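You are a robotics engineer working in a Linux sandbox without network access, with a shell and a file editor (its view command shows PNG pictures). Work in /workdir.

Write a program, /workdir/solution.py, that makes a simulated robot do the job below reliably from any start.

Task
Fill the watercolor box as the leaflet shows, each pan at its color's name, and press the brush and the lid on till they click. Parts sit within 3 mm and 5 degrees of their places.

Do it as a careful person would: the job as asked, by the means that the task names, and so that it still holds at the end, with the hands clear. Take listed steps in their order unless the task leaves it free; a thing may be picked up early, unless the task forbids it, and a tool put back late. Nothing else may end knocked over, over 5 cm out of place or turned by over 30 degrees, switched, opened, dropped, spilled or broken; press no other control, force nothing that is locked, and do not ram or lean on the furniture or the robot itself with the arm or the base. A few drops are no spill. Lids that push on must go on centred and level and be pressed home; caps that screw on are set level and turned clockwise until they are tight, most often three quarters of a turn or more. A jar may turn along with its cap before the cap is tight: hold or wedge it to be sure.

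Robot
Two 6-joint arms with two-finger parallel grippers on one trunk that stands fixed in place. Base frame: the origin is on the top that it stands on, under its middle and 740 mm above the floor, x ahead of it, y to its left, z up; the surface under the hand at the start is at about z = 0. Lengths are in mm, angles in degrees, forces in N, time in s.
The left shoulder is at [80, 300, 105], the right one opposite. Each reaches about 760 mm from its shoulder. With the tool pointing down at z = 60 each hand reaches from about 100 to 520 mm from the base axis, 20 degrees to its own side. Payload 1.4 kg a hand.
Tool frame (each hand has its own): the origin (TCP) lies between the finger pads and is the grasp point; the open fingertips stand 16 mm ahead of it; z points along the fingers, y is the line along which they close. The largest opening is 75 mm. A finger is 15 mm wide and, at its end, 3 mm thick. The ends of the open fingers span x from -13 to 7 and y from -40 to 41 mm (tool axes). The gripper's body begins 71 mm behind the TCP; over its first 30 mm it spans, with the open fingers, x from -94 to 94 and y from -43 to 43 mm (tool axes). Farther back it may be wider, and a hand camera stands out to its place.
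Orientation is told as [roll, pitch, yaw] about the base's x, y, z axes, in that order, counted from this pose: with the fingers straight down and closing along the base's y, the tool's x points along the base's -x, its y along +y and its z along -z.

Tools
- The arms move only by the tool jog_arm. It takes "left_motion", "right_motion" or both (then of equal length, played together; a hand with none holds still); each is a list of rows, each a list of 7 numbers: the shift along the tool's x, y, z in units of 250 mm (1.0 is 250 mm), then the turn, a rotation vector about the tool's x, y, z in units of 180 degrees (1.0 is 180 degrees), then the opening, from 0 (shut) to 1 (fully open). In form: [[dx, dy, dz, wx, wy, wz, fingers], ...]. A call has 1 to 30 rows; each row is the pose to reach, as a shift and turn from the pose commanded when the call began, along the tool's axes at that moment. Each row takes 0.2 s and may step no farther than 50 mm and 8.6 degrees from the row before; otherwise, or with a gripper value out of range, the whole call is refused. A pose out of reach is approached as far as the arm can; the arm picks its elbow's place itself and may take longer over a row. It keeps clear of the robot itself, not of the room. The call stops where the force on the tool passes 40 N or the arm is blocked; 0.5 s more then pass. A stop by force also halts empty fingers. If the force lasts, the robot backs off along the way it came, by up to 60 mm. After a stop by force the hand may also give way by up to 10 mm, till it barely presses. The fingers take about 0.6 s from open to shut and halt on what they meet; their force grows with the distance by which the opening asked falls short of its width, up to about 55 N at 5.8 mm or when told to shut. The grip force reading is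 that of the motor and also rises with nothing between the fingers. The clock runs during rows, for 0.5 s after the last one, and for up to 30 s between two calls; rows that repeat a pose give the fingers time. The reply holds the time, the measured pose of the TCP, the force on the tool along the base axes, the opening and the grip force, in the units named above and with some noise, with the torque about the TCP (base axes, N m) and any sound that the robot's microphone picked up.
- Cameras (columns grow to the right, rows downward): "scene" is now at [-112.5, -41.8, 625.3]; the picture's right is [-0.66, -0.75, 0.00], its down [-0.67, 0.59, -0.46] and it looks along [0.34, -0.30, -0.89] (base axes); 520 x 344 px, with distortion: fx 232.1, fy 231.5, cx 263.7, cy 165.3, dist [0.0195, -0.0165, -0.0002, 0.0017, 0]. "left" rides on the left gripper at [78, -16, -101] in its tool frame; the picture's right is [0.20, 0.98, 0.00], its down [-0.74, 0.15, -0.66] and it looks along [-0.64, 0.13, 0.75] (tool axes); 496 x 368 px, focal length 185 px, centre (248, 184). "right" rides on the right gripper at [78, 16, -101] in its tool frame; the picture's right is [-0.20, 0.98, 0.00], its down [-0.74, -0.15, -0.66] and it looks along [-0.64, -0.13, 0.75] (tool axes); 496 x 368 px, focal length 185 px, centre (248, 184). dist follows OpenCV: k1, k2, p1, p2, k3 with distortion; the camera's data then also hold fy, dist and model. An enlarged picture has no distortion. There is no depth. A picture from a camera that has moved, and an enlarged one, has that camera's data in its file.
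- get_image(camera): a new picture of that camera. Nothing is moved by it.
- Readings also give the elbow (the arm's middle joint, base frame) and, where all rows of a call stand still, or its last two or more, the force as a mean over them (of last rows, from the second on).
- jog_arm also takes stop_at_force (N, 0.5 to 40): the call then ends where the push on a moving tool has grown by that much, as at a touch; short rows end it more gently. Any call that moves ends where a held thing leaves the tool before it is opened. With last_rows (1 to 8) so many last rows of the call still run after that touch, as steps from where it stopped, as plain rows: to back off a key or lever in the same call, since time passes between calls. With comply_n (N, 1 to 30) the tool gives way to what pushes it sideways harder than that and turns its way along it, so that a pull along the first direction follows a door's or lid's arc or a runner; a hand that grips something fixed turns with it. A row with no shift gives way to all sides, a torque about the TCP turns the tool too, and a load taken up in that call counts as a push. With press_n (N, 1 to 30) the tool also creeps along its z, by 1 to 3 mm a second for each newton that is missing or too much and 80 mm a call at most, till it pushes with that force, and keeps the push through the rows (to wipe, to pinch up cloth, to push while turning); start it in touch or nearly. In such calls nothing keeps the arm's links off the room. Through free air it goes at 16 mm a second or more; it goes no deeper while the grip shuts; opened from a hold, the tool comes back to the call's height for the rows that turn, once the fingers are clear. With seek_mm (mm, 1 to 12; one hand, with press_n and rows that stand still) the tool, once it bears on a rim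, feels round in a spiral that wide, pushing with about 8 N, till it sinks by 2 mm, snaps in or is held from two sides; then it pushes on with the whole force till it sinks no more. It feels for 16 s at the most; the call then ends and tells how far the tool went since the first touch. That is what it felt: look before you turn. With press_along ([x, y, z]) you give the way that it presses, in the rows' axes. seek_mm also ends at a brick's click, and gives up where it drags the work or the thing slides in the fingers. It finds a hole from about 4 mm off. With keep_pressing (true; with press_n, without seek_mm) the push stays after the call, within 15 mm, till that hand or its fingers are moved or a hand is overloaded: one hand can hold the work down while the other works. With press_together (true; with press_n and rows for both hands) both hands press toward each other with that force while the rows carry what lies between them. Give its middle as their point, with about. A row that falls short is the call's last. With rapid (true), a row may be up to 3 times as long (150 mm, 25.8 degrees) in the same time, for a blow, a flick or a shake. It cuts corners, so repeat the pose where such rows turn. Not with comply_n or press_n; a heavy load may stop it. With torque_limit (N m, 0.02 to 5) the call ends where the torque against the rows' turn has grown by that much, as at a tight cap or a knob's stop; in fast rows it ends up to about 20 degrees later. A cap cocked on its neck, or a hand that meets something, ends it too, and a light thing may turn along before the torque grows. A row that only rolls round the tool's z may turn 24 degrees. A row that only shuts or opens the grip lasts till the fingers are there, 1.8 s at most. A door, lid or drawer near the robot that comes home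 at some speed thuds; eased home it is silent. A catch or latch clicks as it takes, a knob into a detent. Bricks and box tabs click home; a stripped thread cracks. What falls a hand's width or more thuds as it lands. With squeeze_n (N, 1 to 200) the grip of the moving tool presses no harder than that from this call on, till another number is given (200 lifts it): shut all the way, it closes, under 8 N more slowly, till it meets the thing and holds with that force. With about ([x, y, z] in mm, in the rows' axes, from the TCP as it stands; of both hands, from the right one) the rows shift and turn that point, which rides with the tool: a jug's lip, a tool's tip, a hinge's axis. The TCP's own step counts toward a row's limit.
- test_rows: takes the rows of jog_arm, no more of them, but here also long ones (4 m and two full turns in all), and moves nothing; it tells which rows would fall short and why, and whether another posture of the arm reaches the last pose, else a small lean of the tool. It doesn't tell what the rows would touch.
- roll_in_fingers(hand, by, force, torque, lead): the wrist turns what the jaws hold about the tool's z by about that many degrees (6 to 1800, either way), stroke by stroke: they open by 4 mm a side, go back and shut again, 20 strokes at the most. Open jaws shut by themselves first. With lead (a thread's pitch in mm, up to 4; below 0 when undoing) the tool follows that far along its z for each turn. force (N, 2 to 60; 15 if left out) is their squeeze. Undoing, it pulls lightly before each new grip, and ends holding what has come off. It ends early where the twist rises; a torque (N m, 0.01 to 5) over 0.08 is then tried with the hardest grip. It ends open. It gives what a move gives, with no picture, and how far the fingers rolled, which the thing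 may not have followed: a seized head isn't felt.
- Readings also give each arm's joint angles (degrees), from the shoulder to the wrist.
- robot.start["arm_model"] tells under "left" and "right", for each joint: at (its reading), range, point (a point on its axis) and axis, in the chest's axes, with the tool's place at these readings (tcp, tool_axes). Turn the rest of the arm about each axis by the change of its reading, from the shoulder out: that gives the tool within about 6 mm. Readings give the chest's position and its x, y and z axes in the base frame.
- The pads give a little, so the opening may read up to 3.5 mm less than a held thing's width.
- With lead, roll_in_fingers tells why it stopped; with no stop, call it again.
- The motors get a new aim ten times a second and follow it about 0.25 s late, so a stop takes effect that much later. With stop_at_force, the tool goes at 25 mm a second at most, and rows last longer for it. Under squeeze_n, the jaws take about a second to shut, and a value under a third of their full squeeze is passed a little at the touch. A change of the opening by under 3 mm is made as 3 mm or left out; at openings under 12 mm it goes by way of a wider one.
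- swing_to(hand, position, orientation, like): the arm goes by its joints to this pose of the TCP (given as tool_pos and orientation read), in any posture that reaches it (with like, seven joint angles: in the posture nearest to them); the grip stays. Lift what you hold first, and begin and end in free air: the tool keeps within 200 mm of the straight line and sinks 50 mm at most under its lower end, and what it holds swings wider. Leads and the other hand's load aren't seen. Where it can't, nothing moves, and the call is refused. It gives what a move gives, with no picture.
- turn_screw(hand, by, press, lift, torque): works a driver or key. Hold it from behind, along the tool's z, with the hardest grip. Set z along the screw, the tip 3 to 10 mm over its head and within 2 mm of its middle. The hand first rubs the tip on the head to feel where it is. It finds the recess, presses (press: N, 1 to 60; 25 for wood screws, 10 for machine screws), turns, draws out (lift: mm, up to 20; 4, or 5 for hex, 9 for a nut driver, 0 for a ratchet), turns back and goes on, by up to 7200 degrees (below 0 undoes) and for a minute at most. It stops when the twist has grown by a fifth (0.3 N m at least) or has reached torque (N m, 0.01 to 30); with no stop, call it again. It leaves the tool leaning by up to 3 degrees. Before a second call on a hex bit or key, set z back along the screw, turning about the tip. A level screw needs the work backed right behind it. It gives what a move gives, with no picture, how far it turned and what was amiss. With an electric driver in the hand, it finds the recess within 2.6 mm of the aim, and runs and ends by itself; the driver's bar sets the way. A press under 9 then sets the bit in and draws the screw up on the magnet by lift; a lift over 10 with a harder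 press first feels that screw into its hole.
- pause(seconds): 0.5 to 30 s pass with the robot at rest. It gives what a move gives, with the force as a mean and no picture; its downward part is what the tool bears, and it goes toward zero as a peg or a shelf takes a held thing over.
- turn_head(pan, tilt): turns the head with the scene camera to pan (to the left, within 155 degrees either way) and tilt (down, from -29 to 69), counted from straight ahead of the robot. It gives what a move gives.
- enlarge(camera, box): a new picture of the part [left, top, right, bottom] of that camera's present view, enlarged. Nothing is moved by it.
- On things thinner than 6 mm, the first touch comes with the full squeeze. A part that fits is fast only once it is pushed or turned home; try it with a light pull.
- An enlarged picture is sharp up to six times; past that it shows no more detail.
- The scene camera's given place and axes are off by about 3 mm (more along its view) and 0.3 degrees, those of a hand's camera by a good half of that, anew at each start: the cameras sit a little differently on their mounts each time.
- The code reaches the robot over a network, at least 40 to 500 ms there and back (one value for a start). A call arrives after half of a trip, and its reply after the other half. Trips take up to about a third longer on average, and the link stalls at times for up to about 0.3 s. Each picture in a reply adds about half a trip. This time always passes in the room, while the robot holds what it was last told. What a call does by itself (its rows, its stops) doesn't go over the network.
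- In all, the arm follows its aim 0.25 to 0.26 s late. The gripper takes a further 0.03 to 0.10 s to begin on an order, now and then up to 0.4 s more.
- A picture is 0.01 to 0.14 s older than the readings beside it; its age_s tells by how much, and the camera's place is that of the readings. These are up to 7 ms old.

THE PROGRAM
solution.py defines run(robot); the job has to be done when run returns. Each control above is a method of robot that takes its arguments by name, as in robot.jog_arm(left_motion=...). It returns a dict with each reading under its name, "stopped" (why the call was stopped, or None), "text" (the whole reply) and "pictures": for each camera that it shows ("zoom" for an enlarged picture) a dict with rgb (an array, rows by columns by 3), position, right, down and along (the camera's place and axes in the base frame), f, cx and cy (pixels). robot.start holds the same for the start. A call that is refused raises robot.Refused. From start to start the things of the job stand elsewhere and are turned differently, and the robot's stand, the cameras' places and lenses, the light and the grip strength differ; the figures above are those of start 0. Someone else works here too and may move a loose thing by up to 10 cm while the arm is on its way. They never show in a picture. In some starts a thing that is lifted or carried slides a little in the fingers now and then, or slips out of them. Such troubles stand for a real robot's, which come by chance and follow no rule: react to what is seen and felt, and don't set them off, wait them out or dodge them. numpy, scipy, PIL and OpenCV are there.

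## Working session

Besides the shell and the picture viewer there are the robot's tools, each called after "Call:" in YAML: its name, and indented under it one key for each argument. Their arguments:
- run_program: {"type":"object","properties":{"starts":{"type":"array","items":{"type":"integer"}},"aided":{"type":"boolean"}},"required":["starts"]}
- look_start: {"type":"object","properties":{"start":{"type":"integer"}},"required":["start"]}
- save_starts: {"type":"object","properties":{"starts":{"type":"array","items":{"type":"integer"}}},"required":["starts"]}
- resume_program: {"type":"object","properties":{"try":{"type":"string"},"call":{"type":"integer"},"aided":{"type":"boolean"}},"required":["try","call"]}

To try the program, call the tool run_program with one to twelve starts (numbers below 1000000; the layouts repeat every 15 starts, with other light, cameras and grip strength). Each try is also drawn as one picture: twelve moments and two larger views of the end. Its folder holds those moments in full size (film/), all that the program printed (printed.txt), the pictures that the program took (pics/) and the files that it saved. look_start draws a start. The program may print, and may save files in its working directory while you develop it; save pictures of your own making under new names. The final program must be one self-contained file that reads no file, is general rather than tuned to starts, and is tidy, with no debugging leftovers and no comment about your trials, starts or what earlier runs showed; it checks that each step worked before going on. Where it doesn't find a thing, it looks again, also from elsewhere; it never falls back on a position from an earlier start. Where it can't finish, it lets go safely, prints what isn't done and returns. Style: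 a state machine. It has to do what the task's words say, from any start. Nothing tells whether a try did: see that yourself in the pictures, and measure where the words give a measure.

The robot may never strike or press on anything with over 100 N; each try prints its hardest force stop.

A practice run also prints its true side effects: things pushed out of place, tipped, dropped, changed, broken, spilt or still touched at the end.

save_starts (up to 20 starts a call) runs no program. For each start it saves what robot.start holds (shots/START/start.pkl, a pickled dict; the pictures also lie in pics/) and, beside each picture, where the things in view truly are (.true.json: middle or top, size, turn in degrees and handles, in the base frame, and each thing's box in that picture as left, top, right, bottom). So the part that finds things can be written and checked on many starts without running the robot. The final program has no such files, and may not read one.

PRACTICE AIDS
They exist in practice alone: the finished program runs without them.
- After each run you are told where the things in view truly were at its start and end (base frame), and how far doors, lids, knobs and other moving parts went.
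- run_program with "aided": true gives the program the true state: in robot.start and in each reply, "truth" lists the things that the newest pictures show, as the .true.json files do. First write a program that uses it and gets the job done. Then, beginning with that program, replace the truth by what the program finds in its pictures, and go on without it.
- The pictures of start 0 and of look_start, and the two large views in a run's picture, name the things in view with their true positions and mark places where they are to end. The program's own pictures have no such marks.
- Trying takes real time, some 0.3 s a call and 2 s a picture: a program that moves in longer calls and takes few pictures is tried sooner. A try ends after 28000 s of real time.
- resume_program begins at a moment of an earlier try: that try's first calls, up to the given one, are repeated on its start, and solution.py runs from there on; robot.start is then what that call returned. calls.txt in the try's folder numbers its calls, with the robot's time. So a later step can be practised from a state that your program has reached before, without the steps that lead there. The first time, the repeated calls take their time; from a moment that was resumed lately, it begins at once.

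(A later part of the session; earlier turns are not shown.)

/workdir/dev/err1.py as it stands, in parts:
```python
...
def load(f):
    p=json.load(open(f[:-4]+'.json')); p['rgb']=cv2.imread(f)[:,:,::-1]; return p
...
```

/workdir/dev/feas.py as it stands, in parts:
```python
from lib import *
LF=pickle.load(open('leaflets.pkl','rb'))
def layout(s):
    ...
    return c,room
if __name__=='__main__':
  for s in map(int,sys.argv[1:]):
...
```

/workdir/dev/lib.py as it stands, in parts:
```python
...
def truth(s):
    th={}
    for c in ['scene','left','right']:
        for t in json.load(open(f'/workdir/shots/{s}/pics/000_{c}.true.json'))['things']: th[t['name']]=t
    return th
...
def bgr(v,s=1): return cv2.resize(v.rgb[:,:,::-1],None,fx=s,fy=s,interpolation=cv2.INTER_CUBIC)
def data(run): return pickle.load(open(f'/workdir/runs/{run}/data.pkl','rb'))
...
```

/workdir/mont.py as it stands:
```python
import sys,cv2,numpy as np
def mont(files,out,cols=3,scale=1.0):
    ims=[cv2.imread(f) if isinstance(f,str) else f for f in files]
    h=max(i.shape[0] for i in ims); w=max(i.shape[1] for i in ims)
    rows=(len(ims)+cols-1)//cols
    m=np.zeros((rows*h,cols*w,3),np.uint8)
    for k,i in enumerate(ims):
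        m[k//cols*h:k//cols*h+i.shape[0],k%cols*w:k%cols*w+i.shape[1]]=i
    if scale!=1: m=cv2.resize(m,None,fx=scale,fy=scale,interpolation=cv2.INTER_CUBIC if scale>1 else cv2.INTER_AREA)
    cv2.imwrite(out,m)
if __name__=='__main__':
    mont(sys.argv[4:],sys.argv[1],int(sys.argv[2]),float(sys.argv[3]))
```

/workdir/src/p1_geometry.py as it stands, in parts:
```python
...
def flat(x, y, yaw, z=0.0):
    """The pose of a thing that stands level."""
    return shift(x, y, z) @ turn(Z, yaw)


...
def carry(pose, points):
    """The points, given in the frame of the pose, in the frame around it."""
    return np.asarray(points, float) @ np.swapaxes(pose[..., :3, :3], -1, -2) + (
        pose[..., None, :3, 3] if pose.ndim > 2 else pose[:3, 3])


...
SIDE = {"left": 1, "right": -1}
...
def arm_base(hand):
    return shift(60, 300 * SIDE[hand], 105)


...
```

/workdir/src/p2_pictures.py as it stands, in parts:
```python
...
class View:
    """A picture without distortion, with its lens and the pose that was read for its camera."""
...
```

```bash
cd /workdir/dev; cat lib.py mk.py x0.py
```

```text
import glob,sys,pickle,json,time
sys.path.insert(0,'/workdir')
from mont import mont
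for f in sorted(glob.glob('/workdir/src/p*.py')): exec(compile(open(f).read(),f,'exec'))
np.set_printoptions(suppress=True,linewidth=200,precision=2)
def q6(hand,j):
    s=-SIDE[hand]
    return np.array([s*j[0],j[1],j[3],j[4],s*(j[5]-90),s*j[6]])
def start(s): return pickle.load(open(f'/workdir/shots/{s}/start.pkl','rb'))
def truth(s):
    th={}
    for c in ['scene','left','right']:
        for t in json.load(open(f'/workdir/shots/{s}/pics/000_{c}.true.json'))['things']: th[t['name']]=t
    return th
def loadpic(f):
    p=json.load(open(f[:-4]+'.json')); p['rgb']=cv2.imread(f)[:,:,::-1]; return View.of(p)
def dots(im,px,col=(0,255,0),s=1,r=10):
    for u in px.reshape(-1,2):
        if abs(u).max()<5000: cv2.circle(im,(int((u[0]*s-.5)*16),int((u[1]*s-.5)*16)),r,col,-1,cv2.LINE_AA,4)
    return im
def bgr(v,s=1): return cv2.resize(v.rgb[:,:,::-1],None,fx=s,fy=s,interpolation=cv2.INTER_CUBIC)
def data(run): return pickle.load(open(f'/workdir/runs/{run}/data.pkl','rb'))
def texture(v,pose,xr,yr,s=8,g=2):
    xs=np.arange(xr[0],xr[1],1/s); ys=np.arange(yr[1],yr[0],-1/s)
    P=np.stack(list(np.meshgrid(xs,ys))+[np.zeros((len(ys),len(xs)))],-1)
    im=np.ascontiguousarray(sample(v.rgb,v.show(carry(pose,P.reshape(-1,3))).reshape(P.shape[:2]+(2,)))[:,:,::-1])
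    for x in range(int(np.ceil(xr[0]/g))*g,int(xr[1]),g):
        for y in range(int(np.ceil(yr[0]/g))*g,int(yr[1]),g):
            im[int(round((yr[1]-y)*s))%len(ys),int(round((x-xr[0])*s))%len(xs)]=(0,255,0) if x%(5*g) and y%(5*g) else (255,0,255)
    return im
def overlay(v,outline,pose,s=1):
    p,sh=edge_points(outline,carry(inverse(pose),v.camera[:3,3]))
    return dots(bgr(v,s),v.show(carry(pose,p[sh])),s=s,r=12)
def cover_of(hand,tool,width,blocks=()):
    b=hand_balls(hand,round(width)); return (carry(tool,b[:,:3]),b[:,3]+0.7),blocks
def residuals(v,outline,pose,cover,layer='white',reach=0.8):
    eye=v.camera[:3,3]; p,sh=edge_points(outline,carry(inverse(pose),eye)); P=carry(pose,p)
    px=v.show(P); use=sh&~hidden(eye,P,*cover)&v.holds(px,3)
    al=v.show(carry(pose,p+outline[:,ALONG]*.1))-px; ac=np.c_[al[:,1],-al[:,0]]/np.hypot(*al.T)[:,None]
    sc=v.focal/carry(inverse(v.camera),P)[:,2]
    o,s=edge_offsets(v,layer,px,ac,max(1.5,reach*np.median(sc))); return o/sc,s,use
def sloop(size,nominal,z,step,bright='inside',shows='all',at=(0,0)):
    o=loop(nominal,(0,0,z),step,bright,shows); o[:,:2]=o[:,:2]*np.array(size)/nominal+at; return o
def tune(make,x0,things,views,layer='white',reaches=(1.5,1,.7,.5,.5),far=330,wts=0.01,fixz=True):
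    """things: list of (x,y,yaw,z,[views])"""
    n=len(x0); x=np.r_[x0,np.ravel([t[:3] for t in things])]; xi=x.copy()
    for reach in reaches:
        M=[]
        for k,t in enumerate(things):
            pose=flat(*x[n+3*k:n+3+3*k],t[3]); O=make(x[:n])
            for v,cov in (t[4] if len(t)>4 else views):
                if np.linalg.norm(v.camera[:3,3]-pose[:3,3])>far or not v.holds(v.show(pose[:3,3]),5): continue
                o,s,u=residuals(v,O,pose,cov,layer,reach); u&=s>0.15
                p,_=edge_points(O,carry(inverse(pose),v.camera[:3,3]))
                P=carry(pose,p); px=v.show(P); al=v.show(carry(pose,p+O[:,ALONG]*.1))-px; ac=np.c_[al[:,1],-al[:,0]]/np.hypot(*al.T)[:,None]
                sc=v.focal/carry(inverse(v.camera),P)[:,2]
                M.append((k,v,u,(px+ac*(o*sc)[:,None])[u],ac[u]))
        def f(y):
            O=make(y[:n]); out=[]
            for k,v,u,m,ac in M:
                pose=flat(*y[n+3*k:n+3+3*k],things[k][3]); p,_=edge_points(O[u],carry(inverse(pose),v.camera[:3,3]))
                out.append(((v.show(carry(pose,p))-m)*ac).sum(1))
            return np.concatenate(out+[(y-xi)*wts])
        r=least_squares(f,x,loss='soft_l1',f_scale=.3,max_nfev=12); x=r.x
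    print(len(M),len(r.fun),np.median(abs(r.fun)).round(2),x[:n]); print((x-xi)[n:].reshape(-1,3).round(1).tolist())
    return x
def replay(s,run='007',quiet=False):
    S=start(s); D=data(f'{run}_start{s}')
    class R: start=S
    arm=Arm(R,'right'); th=truth(s); T=flat(*th['watercolor tray']['centre'][:2],th['watercolor tray']['yaw'])
    d=[d for d in D if d[0] in COLOURS][1]; arm.width=d[5]; arm.find_fingertips(View(*d[1][1]))
    def views(d,i):
        arm.joints=d[3]; vs=[View(*x) for x in i]
        for v in vs: v.camera=arm.pose@arm.mount
        return vs
    for d in D:
        if d[0]=='tray':
            v=views(d,[d[1]]); g=v[0].camera@inverse(d[1][2])@d[4]
            f=fit_outline(v,OUTLINES['tray'],g,(20,20,10,3,3,5),4,cover_of('right',arm.pose,75)); arm.learn(f.pose,T,(1,1,.6,.2,.2,.25))
        if d[0] in COLOURS and apart(d[6],d[7])<3:
            v=views(d,d[1])[1:]; O=OUTLINES['pan']
            pl=grid(np.arange(-6,6.1,1),np.arange(-6,6.1,1),(-2,0,2))+(*d[6][:2,3],yaw_of(d[6])); g=flat(*pl[outline_contrast(v[0],O[::2],pl,2).argmax()])
            f=fit_outline(v,O,g,(5,5,3,1.5,1.5,3),1,cover_of('right',arm.pose,d[5]))
            if not quiet: print(d[0][:4],'%.2f'%f.share,motion_of(inverse(d[6])@f.pose),f.spread)
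            arm.learn(f.pose,d[6],(1,1,1,2,2,.6))
    return {d[0]:(views(d,d[1]),cover_of('right',arm.pose,d[5]),d[6]) for d in D if d[0] not in('tray','survey')}
def tune6(make,x0,obs,layer,reaches=(3,2,1.2,.8,.6,.5),wts=0.01):
    """obs: list of (view,pose,cover,spread6); free pose for each picture"""
    n=len(x0); x=np.r_[x0,np.zeros(6*len(obs))]; xi=x.copy(); W=np.r_[np.zeros(n)+wts,np.concatenate([0.5/np.array(o[3],float) for o in obs])]
    for reach in reaches:
        M=[]; O=make(x[:n])
        for k,(v,p0,cov,_) in enumerate(obs):
            pose=p0@nudge(x[n+6*k:n+6+6*k]); o,s,u=residuals(v,O,pose,cov,layer,reach); u&=s>0.15
            p,_=edge_points(O,carry(inverse(pose),v.camera[:3,3]))
            P=carry(pose,p); px=v.show(P); al=v.show(carry(pose,p+O[:,ALONG]*.1))-px; ac=np.c_[al[:,1],-al[:,0]]/np.hypot(*al.T)[:,None]
            sc=v.focal/carry(inverse(v.camera),P)[:,2]
            M.append((k,v,u,(px+ac*(o*sc)[:,None])[u],ac[u]))
        def f(y):
            O=make(y[:n]); out=[]
            for k,v,u,m,ac in M:
                pose=obs[k][1]@nudge(y[n+6*k:n+6+6*k]); p,_=edge_points(O[u],carry(inverse(pose),v.camera[:3,3]))
                out.append(((v.show(carry(pose,p))-m)*ac).sum(1))
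            return np.concatenate(out+[(y-xi)*W])
        r=least_squares(f,x,loss='soft_l1',f_scale=.4,max_nfev=8); x=r.x
    print(len(M),len(r.fun),np.median(abs(r.fun)).round(2),x[:n]); print(x[n:].reshape(-1,6).round(1))
    return x[:n],[o[1]@nudge(m) for o,m in zip(obs,x[n:].reshape(-1,6))]
import sys,glob
parts=[open(f).read() for f in sorted(glob.glob('/workdir/src/p*.py'))]+[open('/workdir/dev/'+f).read() for f in sys.argv[1:]]
open('/workdir/solution.py','w').write('\n\n\n'.join(p.strip('\n') for p in parts)+'\n')
compile(open('/workdir/solution.py').read(),'solution.py','exec')
import pickle,time
np.set_printoptions(suppress=True,linewidth=200,precision=2)
KEY={'vial':'amber vial','cup':'steel water cup','dish':'square mixing dish','brush':'travel brush','lid':'clear lid','tray':'watercolor tray'}
def pack(v): return (v.rgb,(v.focal,*v.middle),v.camera)
class Spy:
    def __init__(s,robot):
        s.r=robot; s.start=robot.start; s.Refused=robot.Refused; s.truth={}; s.eat(robot.start)
    def eat(s,r):
        for t in r.get('truth') or []: s.truth[t['name']]=t
        if 'left_tool_pos' in r: s.last=r
    def __getattr__(s,n):
        def f(**k):
            r=getattr(s.r,n)(**k); s.eat(r); return r
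        return f
    def pose(s,name):
        t=s.truth.get(KEY.get(name,name+' paint pan'))
        if t: return flat(t['centre'][0],t['centre'][1],t['yaw'],t['centre'][2] if name=='brush' else t['foot_top_z'][0])
class Exp:
    def __init__(s,robot):
        s.robot=robot=Spy(robot); s.arms={h:Arm(robot,h) for h in SIDE}; s.parts=job_parts(); s.data=[]
        s.by={p.name:p for p in s.parts}
        v=View.of(robot.start['pictures']['scene'])
        s.leaflet,_=find_leaflet([v],[robot_mask(v,s.arms.values())]); s.sync()
    def sync(s):
        s.tray=s.robot.pose('tray')
        for p in s.parts: p.pose=s.robot.pose(p.name)
    def room(s,arm,skip=None):
        B=blocks_of('tray',s.tray)+blocks_of('leaflet',s.leaflet)
        for p in s.parts:
            if p.pose is not None and p is not skip: B+=blocks_of(p.kind,p.pose)
        o=[a for a in s.arms.values() if a is not arm][0].balls()
        return Room(arm,B,(np.vstack([o[0],POLE_BALLS[:,:3]]),np.r_[o[1],POLE_BALLS[:,3]]))
    def go(s,arm,q,opening=None,skip=None,load=None):
        b=hand_balls(arm.hand,round(opening or arm.opening))
        if load is not None: b=np.vstack([b,load])
        w=s.room(arm,skip).route(q,b)
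        if w is None: return False
        arm.follow(w,opening); return True
    def park(s,arm,swings=(100,80,60,40,20,0)):
        for sw in swings:
            if s.go(arm,np.r_[sw*SIDE[arm.hand],PARKED[1:]]): return sw
    def tiles(s,n=3,k=2.5):
        W,H=520,344; w,h=W/k,H/k
        v=View.joined([View.of(s.robot.enlarge(camera='scene',box=[int(x),int(y),int(x+w),int(y+h)])['pictures']['zoom']) for y in np.linspace(0,H-h,n) for x in np.linspace(0,W-w,n)])
        s.data.append(('survey',pack(v),{h:a.joints for h,a in s.arms.items()},dict(s.robot.truth),s.leaflet)); return v
    def cover(s,arm):
        m,r=arm.balls(); return (m[20:],r[20:]+1),()
    def see_tray(s,arm,learn=True):
        v=arm.look(); G=[s.tray]
        if arm.looks<2:
            pl=grid(np.arange(-40,41,4),np.arange(-40,41,4),np.arange(-8,9,2))+(*s.tray[:2,3],yaw_of(s.tray))
            sc=outline_contrast(v,OUTLINES['tray'][::4],pl,3); G+=[flat(*p) for p in pl[np.argsort(-sc)[:6]]]
        f=max((fit_outline([v],OUTLINES['tray'],g,(20,20,10,3,3,5),8,s.cover(arm)) for g in G),key=lambda f:f.share)
        s.data.append(('tray',pack(v),arm.hand,arm.joints,f.pose,f.share))
        if f.share<0.5: print('tray?',f.share,f.count); return None
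        return arm.learn(f.pose,s.tray,(1,1,.6,.2,.2,.25))
    def calib(s,arm):
        for rolls in ((0,30,-30),(70,50,30),(-70,-50,-30)):
            for q in vantages(s.room(arm),s.tray[:3,3],110,rolls):
                if s.go(arm,q): s.see_tray(arm); break
    def near(s): return s.arms['left' if s.tray[1,3]>0 else 'right']
    def save(s): pickle.dump(s.data,open('data.pkl','wb'))
    def pick_pose(s,arm,p):
        c=grip_costs(s.room(arm,p),p.kind,p.pose,12,1)+np.array([g.cost for g in grips(p.kind)])[:,None]
        i,j=np.unravel_index(c.argmin(),c.shape)
        return (grips(p.kind)[i],twins(p.kind)[j]) if np.isfinite(c[i,j]) else (None,None)
    def fingers(s):
        for a in s.arms.values():
            print('tips',a.find_fingertips(a.look(carry(a.pose,(0,0,8)),2.5)),motion_of(a.mount@inverse(a.told_mount))[:3])
    def plan(s,arm,p):
        r=s.room(arm,p); G=grips(p.kind); TW=twins(p.kind)
        a=grip_costs(r,p.kind,p.pose,12,1); b=grip_costs(r,p.kind,s.tray@p.seat,4,0.3)
        c=a.min(1)+b.min(1)+[g.cost for g in G]; i=c.argmin()
        assert np.isfinite(c[i]); return G[i],TW[a[i].argmin()],TW[b[i].argmin()]
    def see(s,arm,p,spread=(5,5,3,1,1,3)):
        v=arm.look(carry(p.pose,BLOCKS[p.kind][-1][0][:3,3]),2 if p.kind in('lid','brush') else 3); O=OUTLINES[p.kind]; L=LAYERS[p.kind]
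        pl=grid(np.arange(-8,8.1,1),np.arange(-8,8.1,1),(-2,0,2))+(*p.pose[:2,3],yaw_of(p.pose))
        O2=O[::2].copy(); O2[:,2]+=p.pose[2,3]; g=flat(*pl[outline_contrast(v,O2,pl,2,L).argmax()],p.pose[2,3])
        f=fit_outline([v],O,g,spread,1.5,s.cover(arm),L); s.data.append((p.name,[pack(v)],arm.hand,arm.joints,arm.pose,arm.width,p.pose,f.pose))
        print(p.name,'see %.2f'%f.share,motion_of(inverse(p.pose)@f.pose)); return f
    def pick(s,arm,p,g,tw,squeeze=40):
        assert s.go(arm,arm.posture_for(approach(p.pose@tw@g.tool,p.kind)[0]),g.width+14)
        f=s.see(arm,p); z=p.pose[2,3]
        seen=arm.learn(f.pose,p.pose,(1,1,1,2,2,1)) if p.kind=='pan' else f.pose
        y0=yaw_of(p.pose); p.pose=levelled(seen,seen[2,3] if p.kind=='pan' else z)
        if p.kind in('vial','cup'): p.pose=flat(*p.pose[:2,3],y0)
        tool=p.pose@tw@g.tool
        r=arm.slide(approach(tool,p.kind)[1],tool,step=7)
        e=motion_of(inverse(tool)@arm.pose); arm.set_fingers(0,squeeze_n=squeeze)
        arm.held=inverse(arm.pose)@p.pose@tw; print(' grasp',r['stopped'],e,'w',arm.width,s.robot.last[arm.hand+'_grip_force'],arm.force); s.see_held(arm,p)
        arm.slide(*approach(tool,p.kind)[::-1])
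    def see_held(s,arm,p,spread=(2,2,1,1,1,2),v=None):
        g=arm.pose@arm.held; v=v or arm.look(carry(g,BLOCKS[p.kind][-1][0][:3,3]),2 if p.kind in('lid','brush') else 3.5); g=arm.pose@arm.held
        f=fit_outline([v],OUTLINES[p.kind],g,spread,3,s.cover(arm),LAYERS[p.kind]); s.data.append(('held',pack(v),p.name,arm.pose,arm.width,f.pose))
        print(' held %.2f'%f.share,motion_of(inverse(g)@f.pose),'tool',(inverse(arm.pose)@f.pose)[:3,3]); arm.held=inverse(arm.pose)@f.pose
    def fit_tray(s,arm,p,learn=False):
        v=arm.look(); c=s.cover(arm)[0],([] if p.kind=='lid' else blocks_of(p.kind,arm.pose@arm.held))+sum([blocks_of(o.kind,o.pose) for o in s.parts if o.done and o.kind!='pan'],[])+[block((21,33,11.5),(0,0,0))[0:0] or (o.pose@shift(z=5.5),np.array([11,17,5.5]),0) for o in s.parts if o.done and o.kind=='pan']
        f=fit_outline([v],tray_outline(s.parts),s.tray,(4,4,2,.7,.7,1),4,c); s.data.append(('tray',pack(v),arm.hand,arm.joints,f.pose,f.share))
        s.seen=arm.learn(f.pose,s.tray,(1,1,.6,.2,.2,.25)) if learn else f.pose; return f
    def off(s,arm,p,tw,tag=''):
        f=s.fit_tray(arm,p); e=motion_of(inverse(s.seen@p.seat@tw)@arm.pose@arm.held); t=s.robot.pose(p.name); T=s.robot.pose('tray')
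        print(' ',tag,'%.2f'%f.share,e,'F',arm.force,'true',motion_of(inverse(T@p.seat@tw)@t)[:3].round(1)); return e
    def bring(s,arm,p,tw,height=9):
        tool=s.tray@p.seat@tw@inverse(arm.held)
        assert s.go(arm,arm.posture_for(approach(tool,p.kind)[0]),skip=p,load=load_balls(p.kind,arm.held))
        s.fit_tray(arm,p,True); s.see_held(arm,p)
        tool=s.seen@p.seat@tw@inverse(arm.held); arm.slide(approach(tool,p.kind)[1]); arm.slide(shift(z=height)@tool)
        for i in range(4):
            e=s.off(arm,p,tw,'align')
            if abs(e[:2]).max()<0.25 and abs(e[5])<0.35: break
            arm.slide(shift(z=height)@s.seen@p.seat@tw@inverse(arm.held))
    def release(s,arm,p,g):
        arm.set_fingers(g.width+4); arm.slide(*approach(arm.pose,p.kind)[::-1]); p.done=True; p.pose=s.tray@p.seat
        arm.look(); t=s.robot.truth[KEY.get(p.name,p.name+' paint pan')]; print(' end',t['foot_top_z'],t['tilt'],s.robot.truth[KEY['tray']]['centre'],s.robot.truth[KEY['tray']]['yaw']); s.tray=s.robot.pose('tray')
    def insert(s,arm,p,tw,err=0):
        tool=s.tray@p.seat@tw@inverse(arm.held)
        assert s.go(arm,arm.posture_for(approach(tool,p.kind)[0]),skip=p,load=load_balls(p.kind,arm.held))
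        s.fit_tray(arm,p,True); s.see_held(arm,p); rs=np.random.RandomState(len(s.data))
        for k in range(4):
            room=s.room(arm,p); H=[45,135,225,315]
            L=[room.left_at(arm.posture_for(s.seen@p.seat@corner_first(p.kind,h)[[0,3,6]]@tw@inverse(arm.held)),hand_balls(arm.hand,round(arm.width+1))).min() for h in H]
            h=H[np.argsort(L)[::-1][k%2]]; C=corner_first(p.kind,h)
            T=lambda:s.seen@p.seat@C@tw@inverse(arm.held)
            arm.slide(approach(s.seen@p.seat@tw@inverse(arm.held),p.kind)[1],T()[0]); s.fit_tray(arm,p)
            e=shift(*rs.uniform(-err,err,2)); r=arm.trace(np.r_[[e@T()[0]],e@T()])
            o=s.off(arm,p,tw,f'try{k} h{h} L{np.round(L)} e{e[:2,3]} {r["stopped"]}'); s.see_held(arm,p)
            if (inverse(s.seen@p.seat)@arm.pose@arm.held)[2,3]<3.5: return
def said(r): return [l for l in r['text'].split('\n') if not l.startswith(('left_','right_','chest','head','right joints','left joints','t:'))]
```

```bash
cd /workdir/dev; cat x2.py collect.py; ls ../runs; ls ../shots/0 ../shots/0/pics; cat ../shots/0/pics/*scene.true.json | head -c 3500
```

```text
def tz(E,p): return E.robot.truth[KEY.get(p.name,p.name+' paint pan')]
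def stats(E,arm):
    rs=np.random.RandomState(1)
    V={'A':(3.5,2.2,2.4,4),'B':(2.5,2,2,4),'C':(3.5,2.5,3.2,6),'P':(0,0,2.5,0)}
    for n in ('orange','yellow','vial','dish','cup'):
        p=E.by[n]
        try:
            p.pose=E.robot.pose(n); g,a,tw=E.plan(arm,p); print(n,g.width,round(g.cost,1)); E.pick(arm,p,g,a)
            if arm.width<g.width-4: print('missed'); arm.set_fingers(60); continue
            tool=E.tray@p.seat@tw@inverse(arm.held)
            assert E.go(arm,arm.posture_for(approach(tool,p.kind)[0]),skip=p,load=load_balls(p.kind,arm.held))
            E.fit_tray(arm,p,True); E.see_held(arm,p)
            for k,name in enumerate('ABCP'*3+'AAA'):
                room=E.room(arm,p); H=np.array([45,135,225,315])
                L=np.array([room.left_at(arm.posture_for(E.seen@p.seat@corner_first(p.kind,h,*V[name])[[0,3,7]]@tw@inverse(arm.held)),hand_balls(arm.hand,round(arm.width+1))).min() for h in H])
                h=rs.choice(H[L>min(-1,L.max()-1)]); C=corner_first(p.kind,h,*V[name])
                T=lambda:E.seen@p.seat@C@tw@inverse(arm.held)
                arm.slide(shift(z=9)@arm.pose if k else approach(tool,p.kind)[1],shift(z=4)@T()[0],T()[0]); E.fit_tray(arm,p)
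                if name=='P': arm.slide(T()[0]); E.fit_tray(arm,p)
                e=shift(*rs.uniform(-1,1,2),rs.uniform(-.7,.7)) if name!='P' and k<12 else np.eye(4)
                r=arm.trace(e@T())
                f=E.fit_tray(arm,p); o=motion_of(inverse(E.seen@p.seat@tw)@arm.pose@arm.held); t=tz(E,p); tt=E.robot.truth[KEY['tray']]; E.tray=E.robot.pose('tray')
                print('TRY',n,name,h,e[:3,3].round(1),r['stopped'],'%.2f'%f.share,o.round(1),'F',arm.force,'z',t['foot_top_z'][0],tt['centre'][:2],tt['yaw'])
                if k%4==3: E.see_held(arm,p)
                if k>=12 and t['foot_top_z'][0]<9: break
            E.release(arm,p,g)
        except (Trouble,AssertionError) as e:
            print('TROUBLE',repr(e)); arm.set_fingers(arm.width+5); arm.slide(arm.pose@shift(z=-40))
def snap(E,arm,tag,point=None,zoom=1):
    v=arm.look(point,zoom); E.data.append(('snap',pack(v),tag,arm.pose,arm.width,{n:E.robot.pose(n) for n in ('lid','brush','tray')},getattr(arm,'held',None))); return v
def down(arm): return (arm.pose[:3,:3].T@(0,0,-1)).tolist()
def brush(E,arm):
    p=E.by['brush']; p.pose=E.robot.pose('brush'); g,a,tw=E.plan(arm,p); print('brush',g.cost); E.pick(arm,p,g,a)
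    tool=E.tray@p.seat@tw@inverse(arm.held)
    assert E.go(arm,arm.posture_for(shift(z=15)@approach(tool,p.kind)[0]),skip=p,load=load_balls(p.kind,arm.held))
    E.fit_tray(arm,p,True); E.see_held(arm,p)
    for h in (14,11):
        arm.slide(shift(z=h)@E.seen@p.seat@tw@inverse(arm.held)); E.off(arm,p,tw,'over')
    base=E.seen@p.seat@tw@inverse(arm.held)
    for h in (8,5,2,-1,-4,-8):
        pre=arm.pose; r=arm.slide(shift(z=h)@base,step=3); print(h,said(r),arm.force); E.off(arm,p,tw,'down'); print(tz(E,p))
        if 'click' in r['text'].lower(): break
    snap(E,arm,'brush in'); E.see_held(arm,p); E.release(arm,p,g); snap(E,arm,'brush done'); print(tz(E,p))
def lid_views(E,arm):
    p=E.by['lid']; p.pose=E.robot.pose('lid')
    for rolls in ((0,30,-30),(70,50,30),(-70,-50,-30)):
        for q in vantages(E.room(arm),p.pose[:3,3]+(0,0,50),110,rolls):
            if E.go(arm,q): snap(E,arm,'lid view'); snap(E,arm,'lid view',p.pose[:3,3]+(0,0,50),3); break
def lid(E,arm,mode):
    p=E.by['lid']; lid_views(E,arm); p.pose=E.robot.pose('lid'); g,a,tw=E.plan(arm,p); print('lid',g.cost)
    tool=p.pose@a@g.tool; assert E.go(arm,arm.posture_for(approach(tool,'lid')[0]),g.width+20); snap(E,arm,'lid hover')
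    arm.slide(approach(tool,'lid')[1],tool,step=7); arm.set_fingers(0,squeeze_n=55); snap(E,arm,'lid grasped'); arm.held=inverse(arm.pose)@E.robot.pose('lid')@a
    if abs(wrap(yaw_of(arm.pose@arm.held)-yaw_of(p.pose@a)))>90: arm.held=arm.held@turn(Z,180)
    print('w',arm.width,motion_of(arm.held)); snap(E,arm,'lid grasped',carry(arm.pose,(0,0,8)),3)
    arm.slide(shift(z=50)@arm.pose); snap(E,arm,'lid lifted'); print(tz(E,p))
    tool=E.tray@p.seat@tw@inverse(arm.held)
    assert E.go(arm,arm.posture_for(shift(z=45)@tool),skip=p,load=load_balls('lid',arm.held))
    f=E.fit_tray(arm,p,True); print('tray',f.share); snap(E,arm,'lid over'); snap(E,arm,'lid over',carry(arm.pose,(0,0,8)),3)
    for h in (14,10):
        arm.slide(shift(z=h)@E.seen@p.seat@tw@inverse(arm.held)); E.off(arm,p,tw,'over'); print(tz(E,p))
    snap(E,arm,'lid near'); base=E.seen@p.seat@tw@inverse(arm.held)
    r=arm.slide(shift(z=3)@base,step=3); print(said(r)); E.off(arm,p,tw,'down'); print(tz(E,p)); snap(E,arm,'lid touch')
    for k in range(3):
        r=arm.play([arm.read_pose]*3,press_n=mode[0],seek_mm=mode[1],press_along=down(arm)); print(said(r),arm.force); E.off(arm,p,tw,'seek'); print(tz(E,p)); snap(E,arm,'lid seek')
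        if 'click' in r['text'].lower(): break
    arm.set_fingers(30); arm.slide(shift(z=40)@arm.pose); snap(E,arm,'lid done'); print(tz(E,p)); lid_views(E,arm)
def drag(E,arm,press):
    p=E.by['lid']; lid_views(E,arm); b=arm_base(arm.hand)[:3,3]; room=E.room(arm,p)
    for k in range(2):
        p.pose=E.robot.pose('lid'); best=None
        pts=carry(p.pose,grid(np.linspace(-115,115,11),np.linspace(-55,55,5),(LID_TOP,)))
        for c in pts[np.argsort(np.hypot(*(pts-b)[:,:2].T))[:3]]:
            out=np.degrees(np.arctan2(*(c-b)[1::-1]))
            for lean in (20,30,40,50,60):
                for roll in (0,60,-60,90,-90):
                    tool=flat(c[0],c[1],out,c[2])@turn(Y,-lean)@turn(Z,roll)@DOWN@shift(z=-16)
                    q=arm.posture_for(np.array([shift(z=25)@tool,tool]))
                    if E.room(arm).left_at(q[:1],hand_balls(arm.hand,0))[0]>10 and room.left_at(q,hand_balls(arm.hand,0)).min()>0 and (best is None or lean<best[0]): best=lean,roll,tool,q
        print('drag',best[:2],best[2][:3,3]); tool=best[2]
        assert E.go(arm,best[3][0],0); snap(E,arm,'drag hover')
        for h in (8,2,-2,-press):
            r=arm.slide(shift(z=h)@tool,step=3); print(h,(arm.pose[2,3]-tool[2,3]).round(1),arm.force)
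        d=(b-tool[:3,3])*(1,1,0); d/=np.linalg.norm(d); d=turn(Z,-SIDE[arm.hand]*-30)[:3,:3]@d; P=shift(z=-press)@tool; p0=arm.pose
        r=arm.trace([shift(*d*s)@P for s in np.arange(5,46,5)]); print(said(r),arm.force,(arm.pose-p0)[:3,3]); snap(E,arm,'dragged')
        arm.slide(shift(z=30)@arm.pose); snap(E,arm,'drag done'); print('lid moved',(E.robot.pose('lid')-p.pose)[:3,3],yaw_of(E.robot.pose('lid'))-yaw_of(p.pose)); press+=3
def traydrag(E,arm):
    E.sync(); c=carry(E.tray,(26,0,DECK)); b=arm_base(arm.hand)[:3,3]; out=np.degrees(np.arctan2(*(c-b)[1::-1]))
    tool=flat(c[0],c[1],out,c[2])@turn(Y,-25)@DOWN@shift(z=-16)
    assert E.go(arm,arm.posture_for(shift(z=40)@tool),0)
    arm.slide(shift(z=5)@tool,shift(z=-5)@tool,step=5); print(arm.force)
    r=arm.trace([shift(s*.3,s*-SIDE[arm.hand]*-1,-5)@tool for s in np.arange(5,75,5)]); print(said(r),arm.force); arm.slide(shift(z=40)@arm.pose); arm.look(); print('tray moved',(E.robot.pose('tray')-E.tray)[:3,3])
def run(robot):
    E=Exp(robot); t0=time.time(); x=round(E.tray[0,3])
    try:
        E.fingers(); arm=E.near(); other=[a for a in E.arms.values() if a is not arm][0]; E.park(other,(0,)); E.calib(arm); E.sync()
        if x in (293,503,284,485): stats(E,arm)
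        elif x in (239,211,210,256):
            try: brush(E,arm)
            except (Trouble,AssertionError) as e: print('TROUBLE',repr(e))
            lid(E,arm,{239:(15,4),211:(25,6),210:(10,8),256:(20,3)}[x])
        else:
            drag(E,arm,3)
            if x==508: traydrag(E,arm)
    finally:
        pickle.dump({h:(a.errors,a.knowledge,a.mount,a.told_mount) for h,a in E.arms.items()},open('arms.pkl','wb'))
        E.save(); print('real',round(time.time()-t0)); print(' '*1500)
from lib import *
def collect(name):
    obs=[]
    for run in ('010_start0','010_start4'):
        D=data(run)
        for d in D:
            if d[0]==name: obs.append((View(*d[1][0]),d[6],cover_of('right',d[4],d[5]),(3,3,2,.4,.4,2)))
        H=[d for d in D if d[0]=='held' and d[2]==name]
        for d in H[:1]: obs.append((View(*d[1]),levelled(d[5],d[5][2,3]),cover_of('right',d[3],d[4]),(3,3,2,.6,.6,2)))
    for s in (0,10):
        R=replay(s,quiet=True)
        if name in R: obs.append((R[name][0][-1],R[name][2],R[name][1],(3,3,2,.4,.4,2)))
    out=[]
    for v,p,c,sp in obs:
        O=OUTLINES[name]; pl=grid(np.arange(-6,6.1,.5),np.arange(-6,6.1,.5),(0,))+(*p[:2,3],yaw_of(p)); O2=O.copy(); O2[:,2]+=p[2,3]
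        out.append((v,flat(*pl[outline_contrast(v,O2,pl,1.5,'colour').argmax()],p[2,3]),c,sp))
    return out
002_start1
003_start5
004_start0
005_start4
005_start5
006_start5
006_start7
007_start0
007_start10
008_start0
009_start0
009_start4
010_start0
010_start4
011_start0
011_start2
011_start3
011_start4
011_start5
011_start6
011_start7
011_start9
../shots/0:
pics
start.pkl

../shots/0/pics:
000_left.json
000_left.png
000_left.true.json
000_right.json
000_right.png
000_right.true.json
000_scene.json
000_scene.png
000_scene.true.json
{"time_s": 0.0, "things": [{"name": "watercolor tray", "centre": [293.0, -309.0, 14.0], "size": [262.0, 142.0, 28.0], "yaw": -90.0, "tilt": 0, "foot_top_z": [0.0, 28.0], "box": [199, 91, 269, 158]}, {"name": "yellow paint pan", "centre": [185.0, 10.0, 7.0], "size": [24.0, 36.0, 14.0], "yaw": -116.0, "tilt": 0, "foot_top_z": [0.0, 14.0], "box": [173, 198, 184, 213]}, {"name": "orange paint pan", "centre": [109.0, -27.0, 7.0], "size": [24.0, 36.0, 14.0], "yaw": -58.0, "tilt": 0, "foot_top_z": [0.0, 14.0], "box": [197, 210, 213, 224]}, {"name": "red paint pan", "centre": [260.0, -6.0, 7.0], "size": [24.0, 36.0, 14.0], "yaw": 47.0, "tilt": 0, "foot_top_z": [0.0, 14.0], "box": [164, 177, 176, 190]}, {"name": "pink paint pan", "centre": [267.0, 71.0, 7.0], "size": [24.0, 36.0, 14.0], "yaw": 133.0, "tilt": 0, "foot_top_z": [0.0, 14.0], "box": [135, 193, 152, 204]}, {"name": "purple paint pan", "centre": [109.0, 43.0, 7.0], "size": [24.0, 36.0, 14.0], "yaw": 160.0, "tilt": 0, "foot_top_z": [0.0, 14.0], "box": [175, 228, 191, 243]}, {"name": "blue paint pan", "centre": [439.0, -116.0, 7.0], "size": [24.0, 36.0, 14.0], "yaw": -81.0, "tilt": 0, "foot_top_z": [0.0, 14.0], "box": [163, 119, 177, 131]}, {"name": "teal paint pan", "centre": [318.0, -84.0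, 7.0], "size": [24.0, 36.0, 14.0], "yaw": -160.0, "tilt": 0, "foot_top_z": [0.0, 14.0], "box": [175, 148, 189, 162]}, {"name": "green paint pan", "centre": [189.0, -204.0, 7.0], "size": [24.0, 36.0, 14.0], "yaw": 171.0, "tilt": 0, "foot_top_z": [0.0, 14.0], "box": [232, 153, 245, 166]}, {"name": "brown paint pan", "centre": [224.0, -95.0, 7.0], "size": [24.0, 36.0, 14.0], "yaw": 74.0, "tilt": 0, "foot_top_z": [0.0, 14.0], "box": [196, 166, 208, 181]}, {"name": "black paint pan", "centre": [372.0, -134.0, 7.0], "size": [24.0, 36.0, 14.0], "yaw": -128.0, "tilt": 0, "foot_top_z": [0.0, 14.0], "box": [181, 129, 191, 140]}, {"name": "amber vial", "centre": [147.0, -271.0, 15.0], "size": [20.0, 20.0, 30.0], "yaw": 74.0, "tilt": 0, "foot_top_z": [0.0, 30.0], "box": [261, 151, 268, 160]}, {"name": "steel water cup", "centre": [432.0, -270.0, 14.0], "size": [38.0, 38.0, 28.0], "yaw": -76.0, "tilt": 0, "foot_top_z": [0.0, 28.0], "box": [204, 94, 216, 108]}, {"name": "square mixing dish", "centre": [419.0, 50.0, 9.0], "size": [44.0, 44.0, 18.0], "yaw": -57.0, "tilt": 0, "foot_top_z": [0.0, 18.0], "box": [114, 149, 136, 167]}, {"name": "travel brush", "centre": [430.0, -419.0, 17.0], "size": [150.0, 10.0, 10.0], "yaw": -75.0, "tilt": 0, "foot_top_z": [12.0, 22.0], "box": [231, 74, 250, 94]}, {"name": "clear lid", "centre": [208.0, -689.0, 30.0], "size": [261.0, 141.0, 60.0], "yaw": 37.0, "tilt": 0, "foot_top_z": [0.0, 60.0], "box": [301, 56, 380, 102]}]}
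```

View /workdir/start0/pics/000_scene.png

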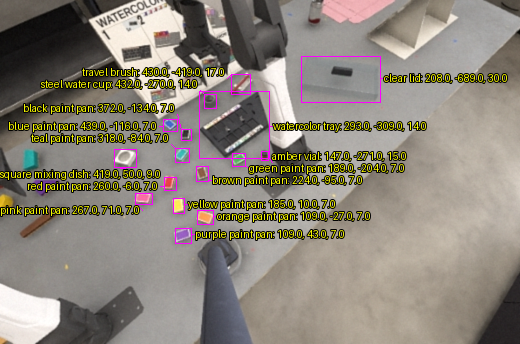

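```bash
cd /workdir/dev; cat > map.py <<'EOF'
from lib import *
LF=pickle.load(open('leaflets.pkl','rb'))
def draw(s,S=0.36):
    W,H=int(1750*S),int(1050*S); im=np.full((H,W,3),235,np.uint8)
    P=lambda p:np.c_[(875-np.asarray(p)[:,1])*S,(950-np.asarray(p)[:,0])*S].astype(np.int32)
    th=truth(s)
    for h in SIDE:
        b=arm_base(h)[:3,3]
        for r in (0,500,690,776): cv2.circle(im,tuple(int(v) for v in P([b])[0]),int(max(r,50)*S),(190,190,190),1)
    for n,t in th.items():
        p=flat(*t['centre'][:2],t['yaw']); sx,sy=np.array(t['size'][:2])/2
        cv2.polylines(im,[P(carry(p,[(sx,sy,0),(-sx,sy,0),(-sx,-sy,0),(sx,-sy,0)]))],True,(255,0,0) if 'lid' in n else (0,0,200) if 'brush' in n else (0,0,0),1)
        if 'tray' in n or 'brush' in n: cv2.circle(im,tuple(int(v) for v in P(carry(p,[(sx,0,0)]))[0]),3,(0,0,200),-1)
        if 'tray' not in n and 'lid' not in n and 'brush' not in n: cv2.putText(im,(n.split()[0][:2] if 'pan' in n else n.split()[-1][:1].upper()),tuple(int(v)+5 for v in P([t['centre']])[0]),0,0.3,(0,100,0))
    L=LF[s]; L=L[0] if isinstance(L,tuple) else L
    if np.shape(L)!=(4,4): L=flat(*L[:3])
    cv2.polylines(im,[P(carry(L,[(210,0,0),(-210,0,0),(-210,190,0),(210,190,0)]))],True,(0,160,160),1)
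    cv2.putText(im,str(s),(10,25),0,0.8,(0,0,0),2)
    return im
if __name__=='__main__':
    mont([draw(s) for s in (1,2,4,6,7,10)],'/workdir/pics/m.png',3,1)
EOF
python3 map.py
```

```text
(no output)
```

View /workdir/pics/m.png

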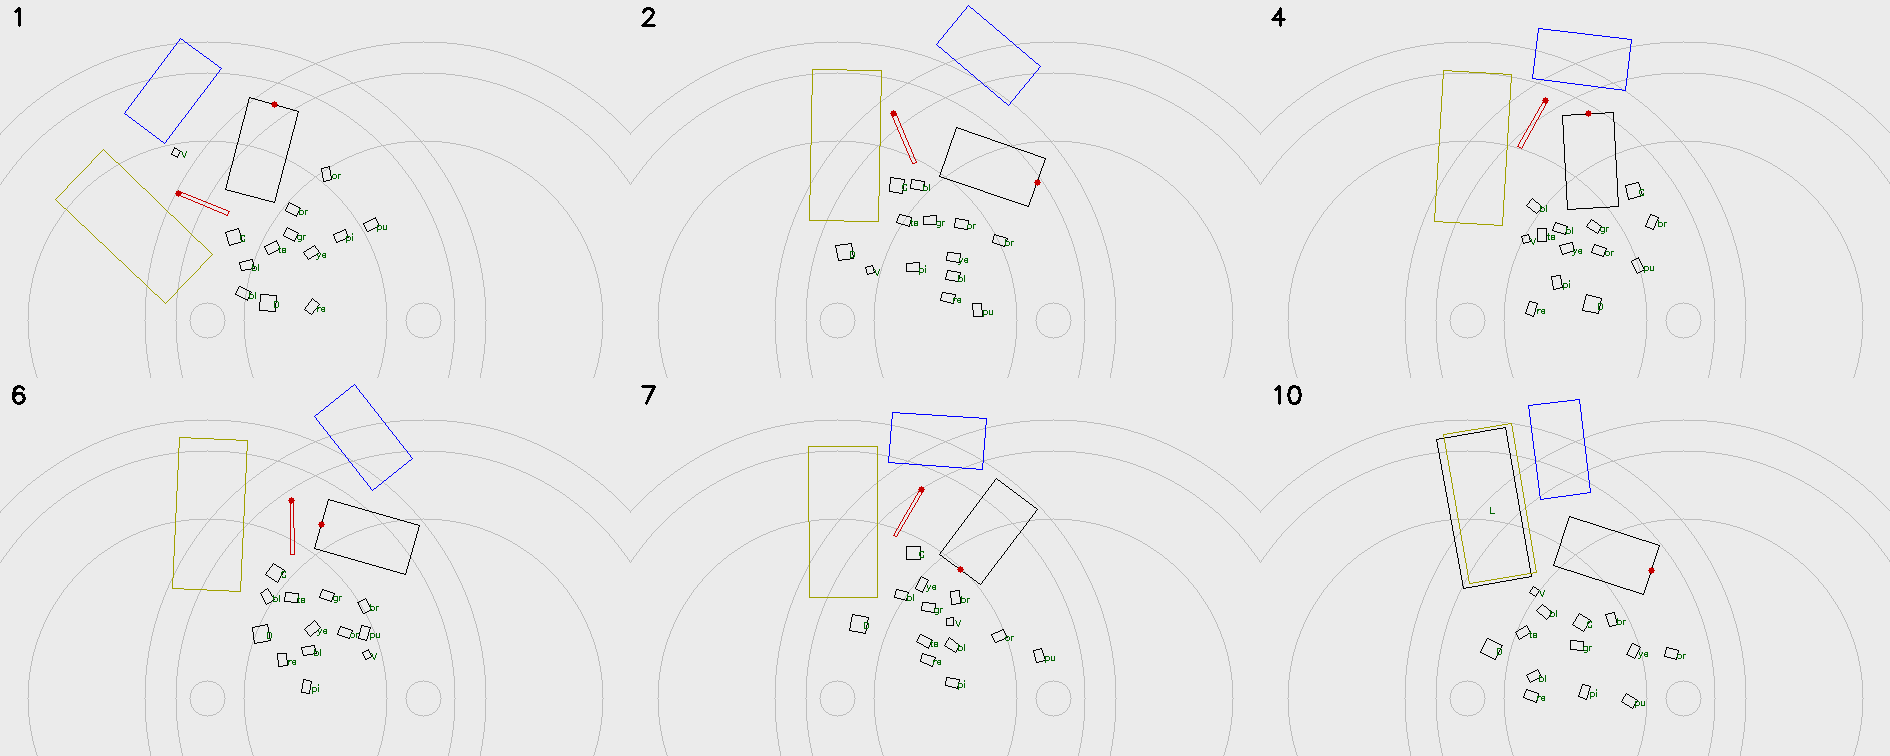

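```bash
cd /workdir/dev; cat > t.py <<'EOF'
from lib import *
ims=[]
for run in ('011_start3','011_start9'):
    D=[d for d in data(run) if d[0]=='snap']
    print(run,[d[2] for d in D])
    for d in D:
        if d[2] in('lid view','lid hover','lid grasped','lid near') : ims.append(bgr(View(*d[1])))
mont(ims[:12],'/workdir/pics/m.png',4,1)
D=data('007_start10'); v=View(*[d for d in D if d[0]=='survey'][0][1]); cv2.imwrite('/workdir/pics/s10.png',bgr(v)); print(v.size)
EOF
python3 t.py
```

```text
011_start3 ['brush in', 'brush done', 'lid view', 'lid view', 'lid view', 'lid view', 'lid view', 'lid view', 'lid hover', 'lid grasped', 'lid grasped', 'lid lifted', 'lid over', 'lid over', 'lid near', 'lid touch', 'lid seek', 'lid seek', 'lid seek', 'lid done', 'lid view', 'lid view', 'lid view', 'lid view', 'lid view', 'lid view']
011_start9 ['brush in', 'brush done', 'lid view', 'lid view', 'lid view', 'lid view', 'lid view', 'lid view', 'lid hover', 'lid grasped', 'lid grasped', 'lid lifted', 'lid over', 'lid over', 'lid near', 'lid touch', 'lid seek', 'lid seek', 'lid seek', 'lid done', 'lid view', 'lid view', 'lid view', 'lid view', 'lid view', 'lid view']
[1289  861]
```

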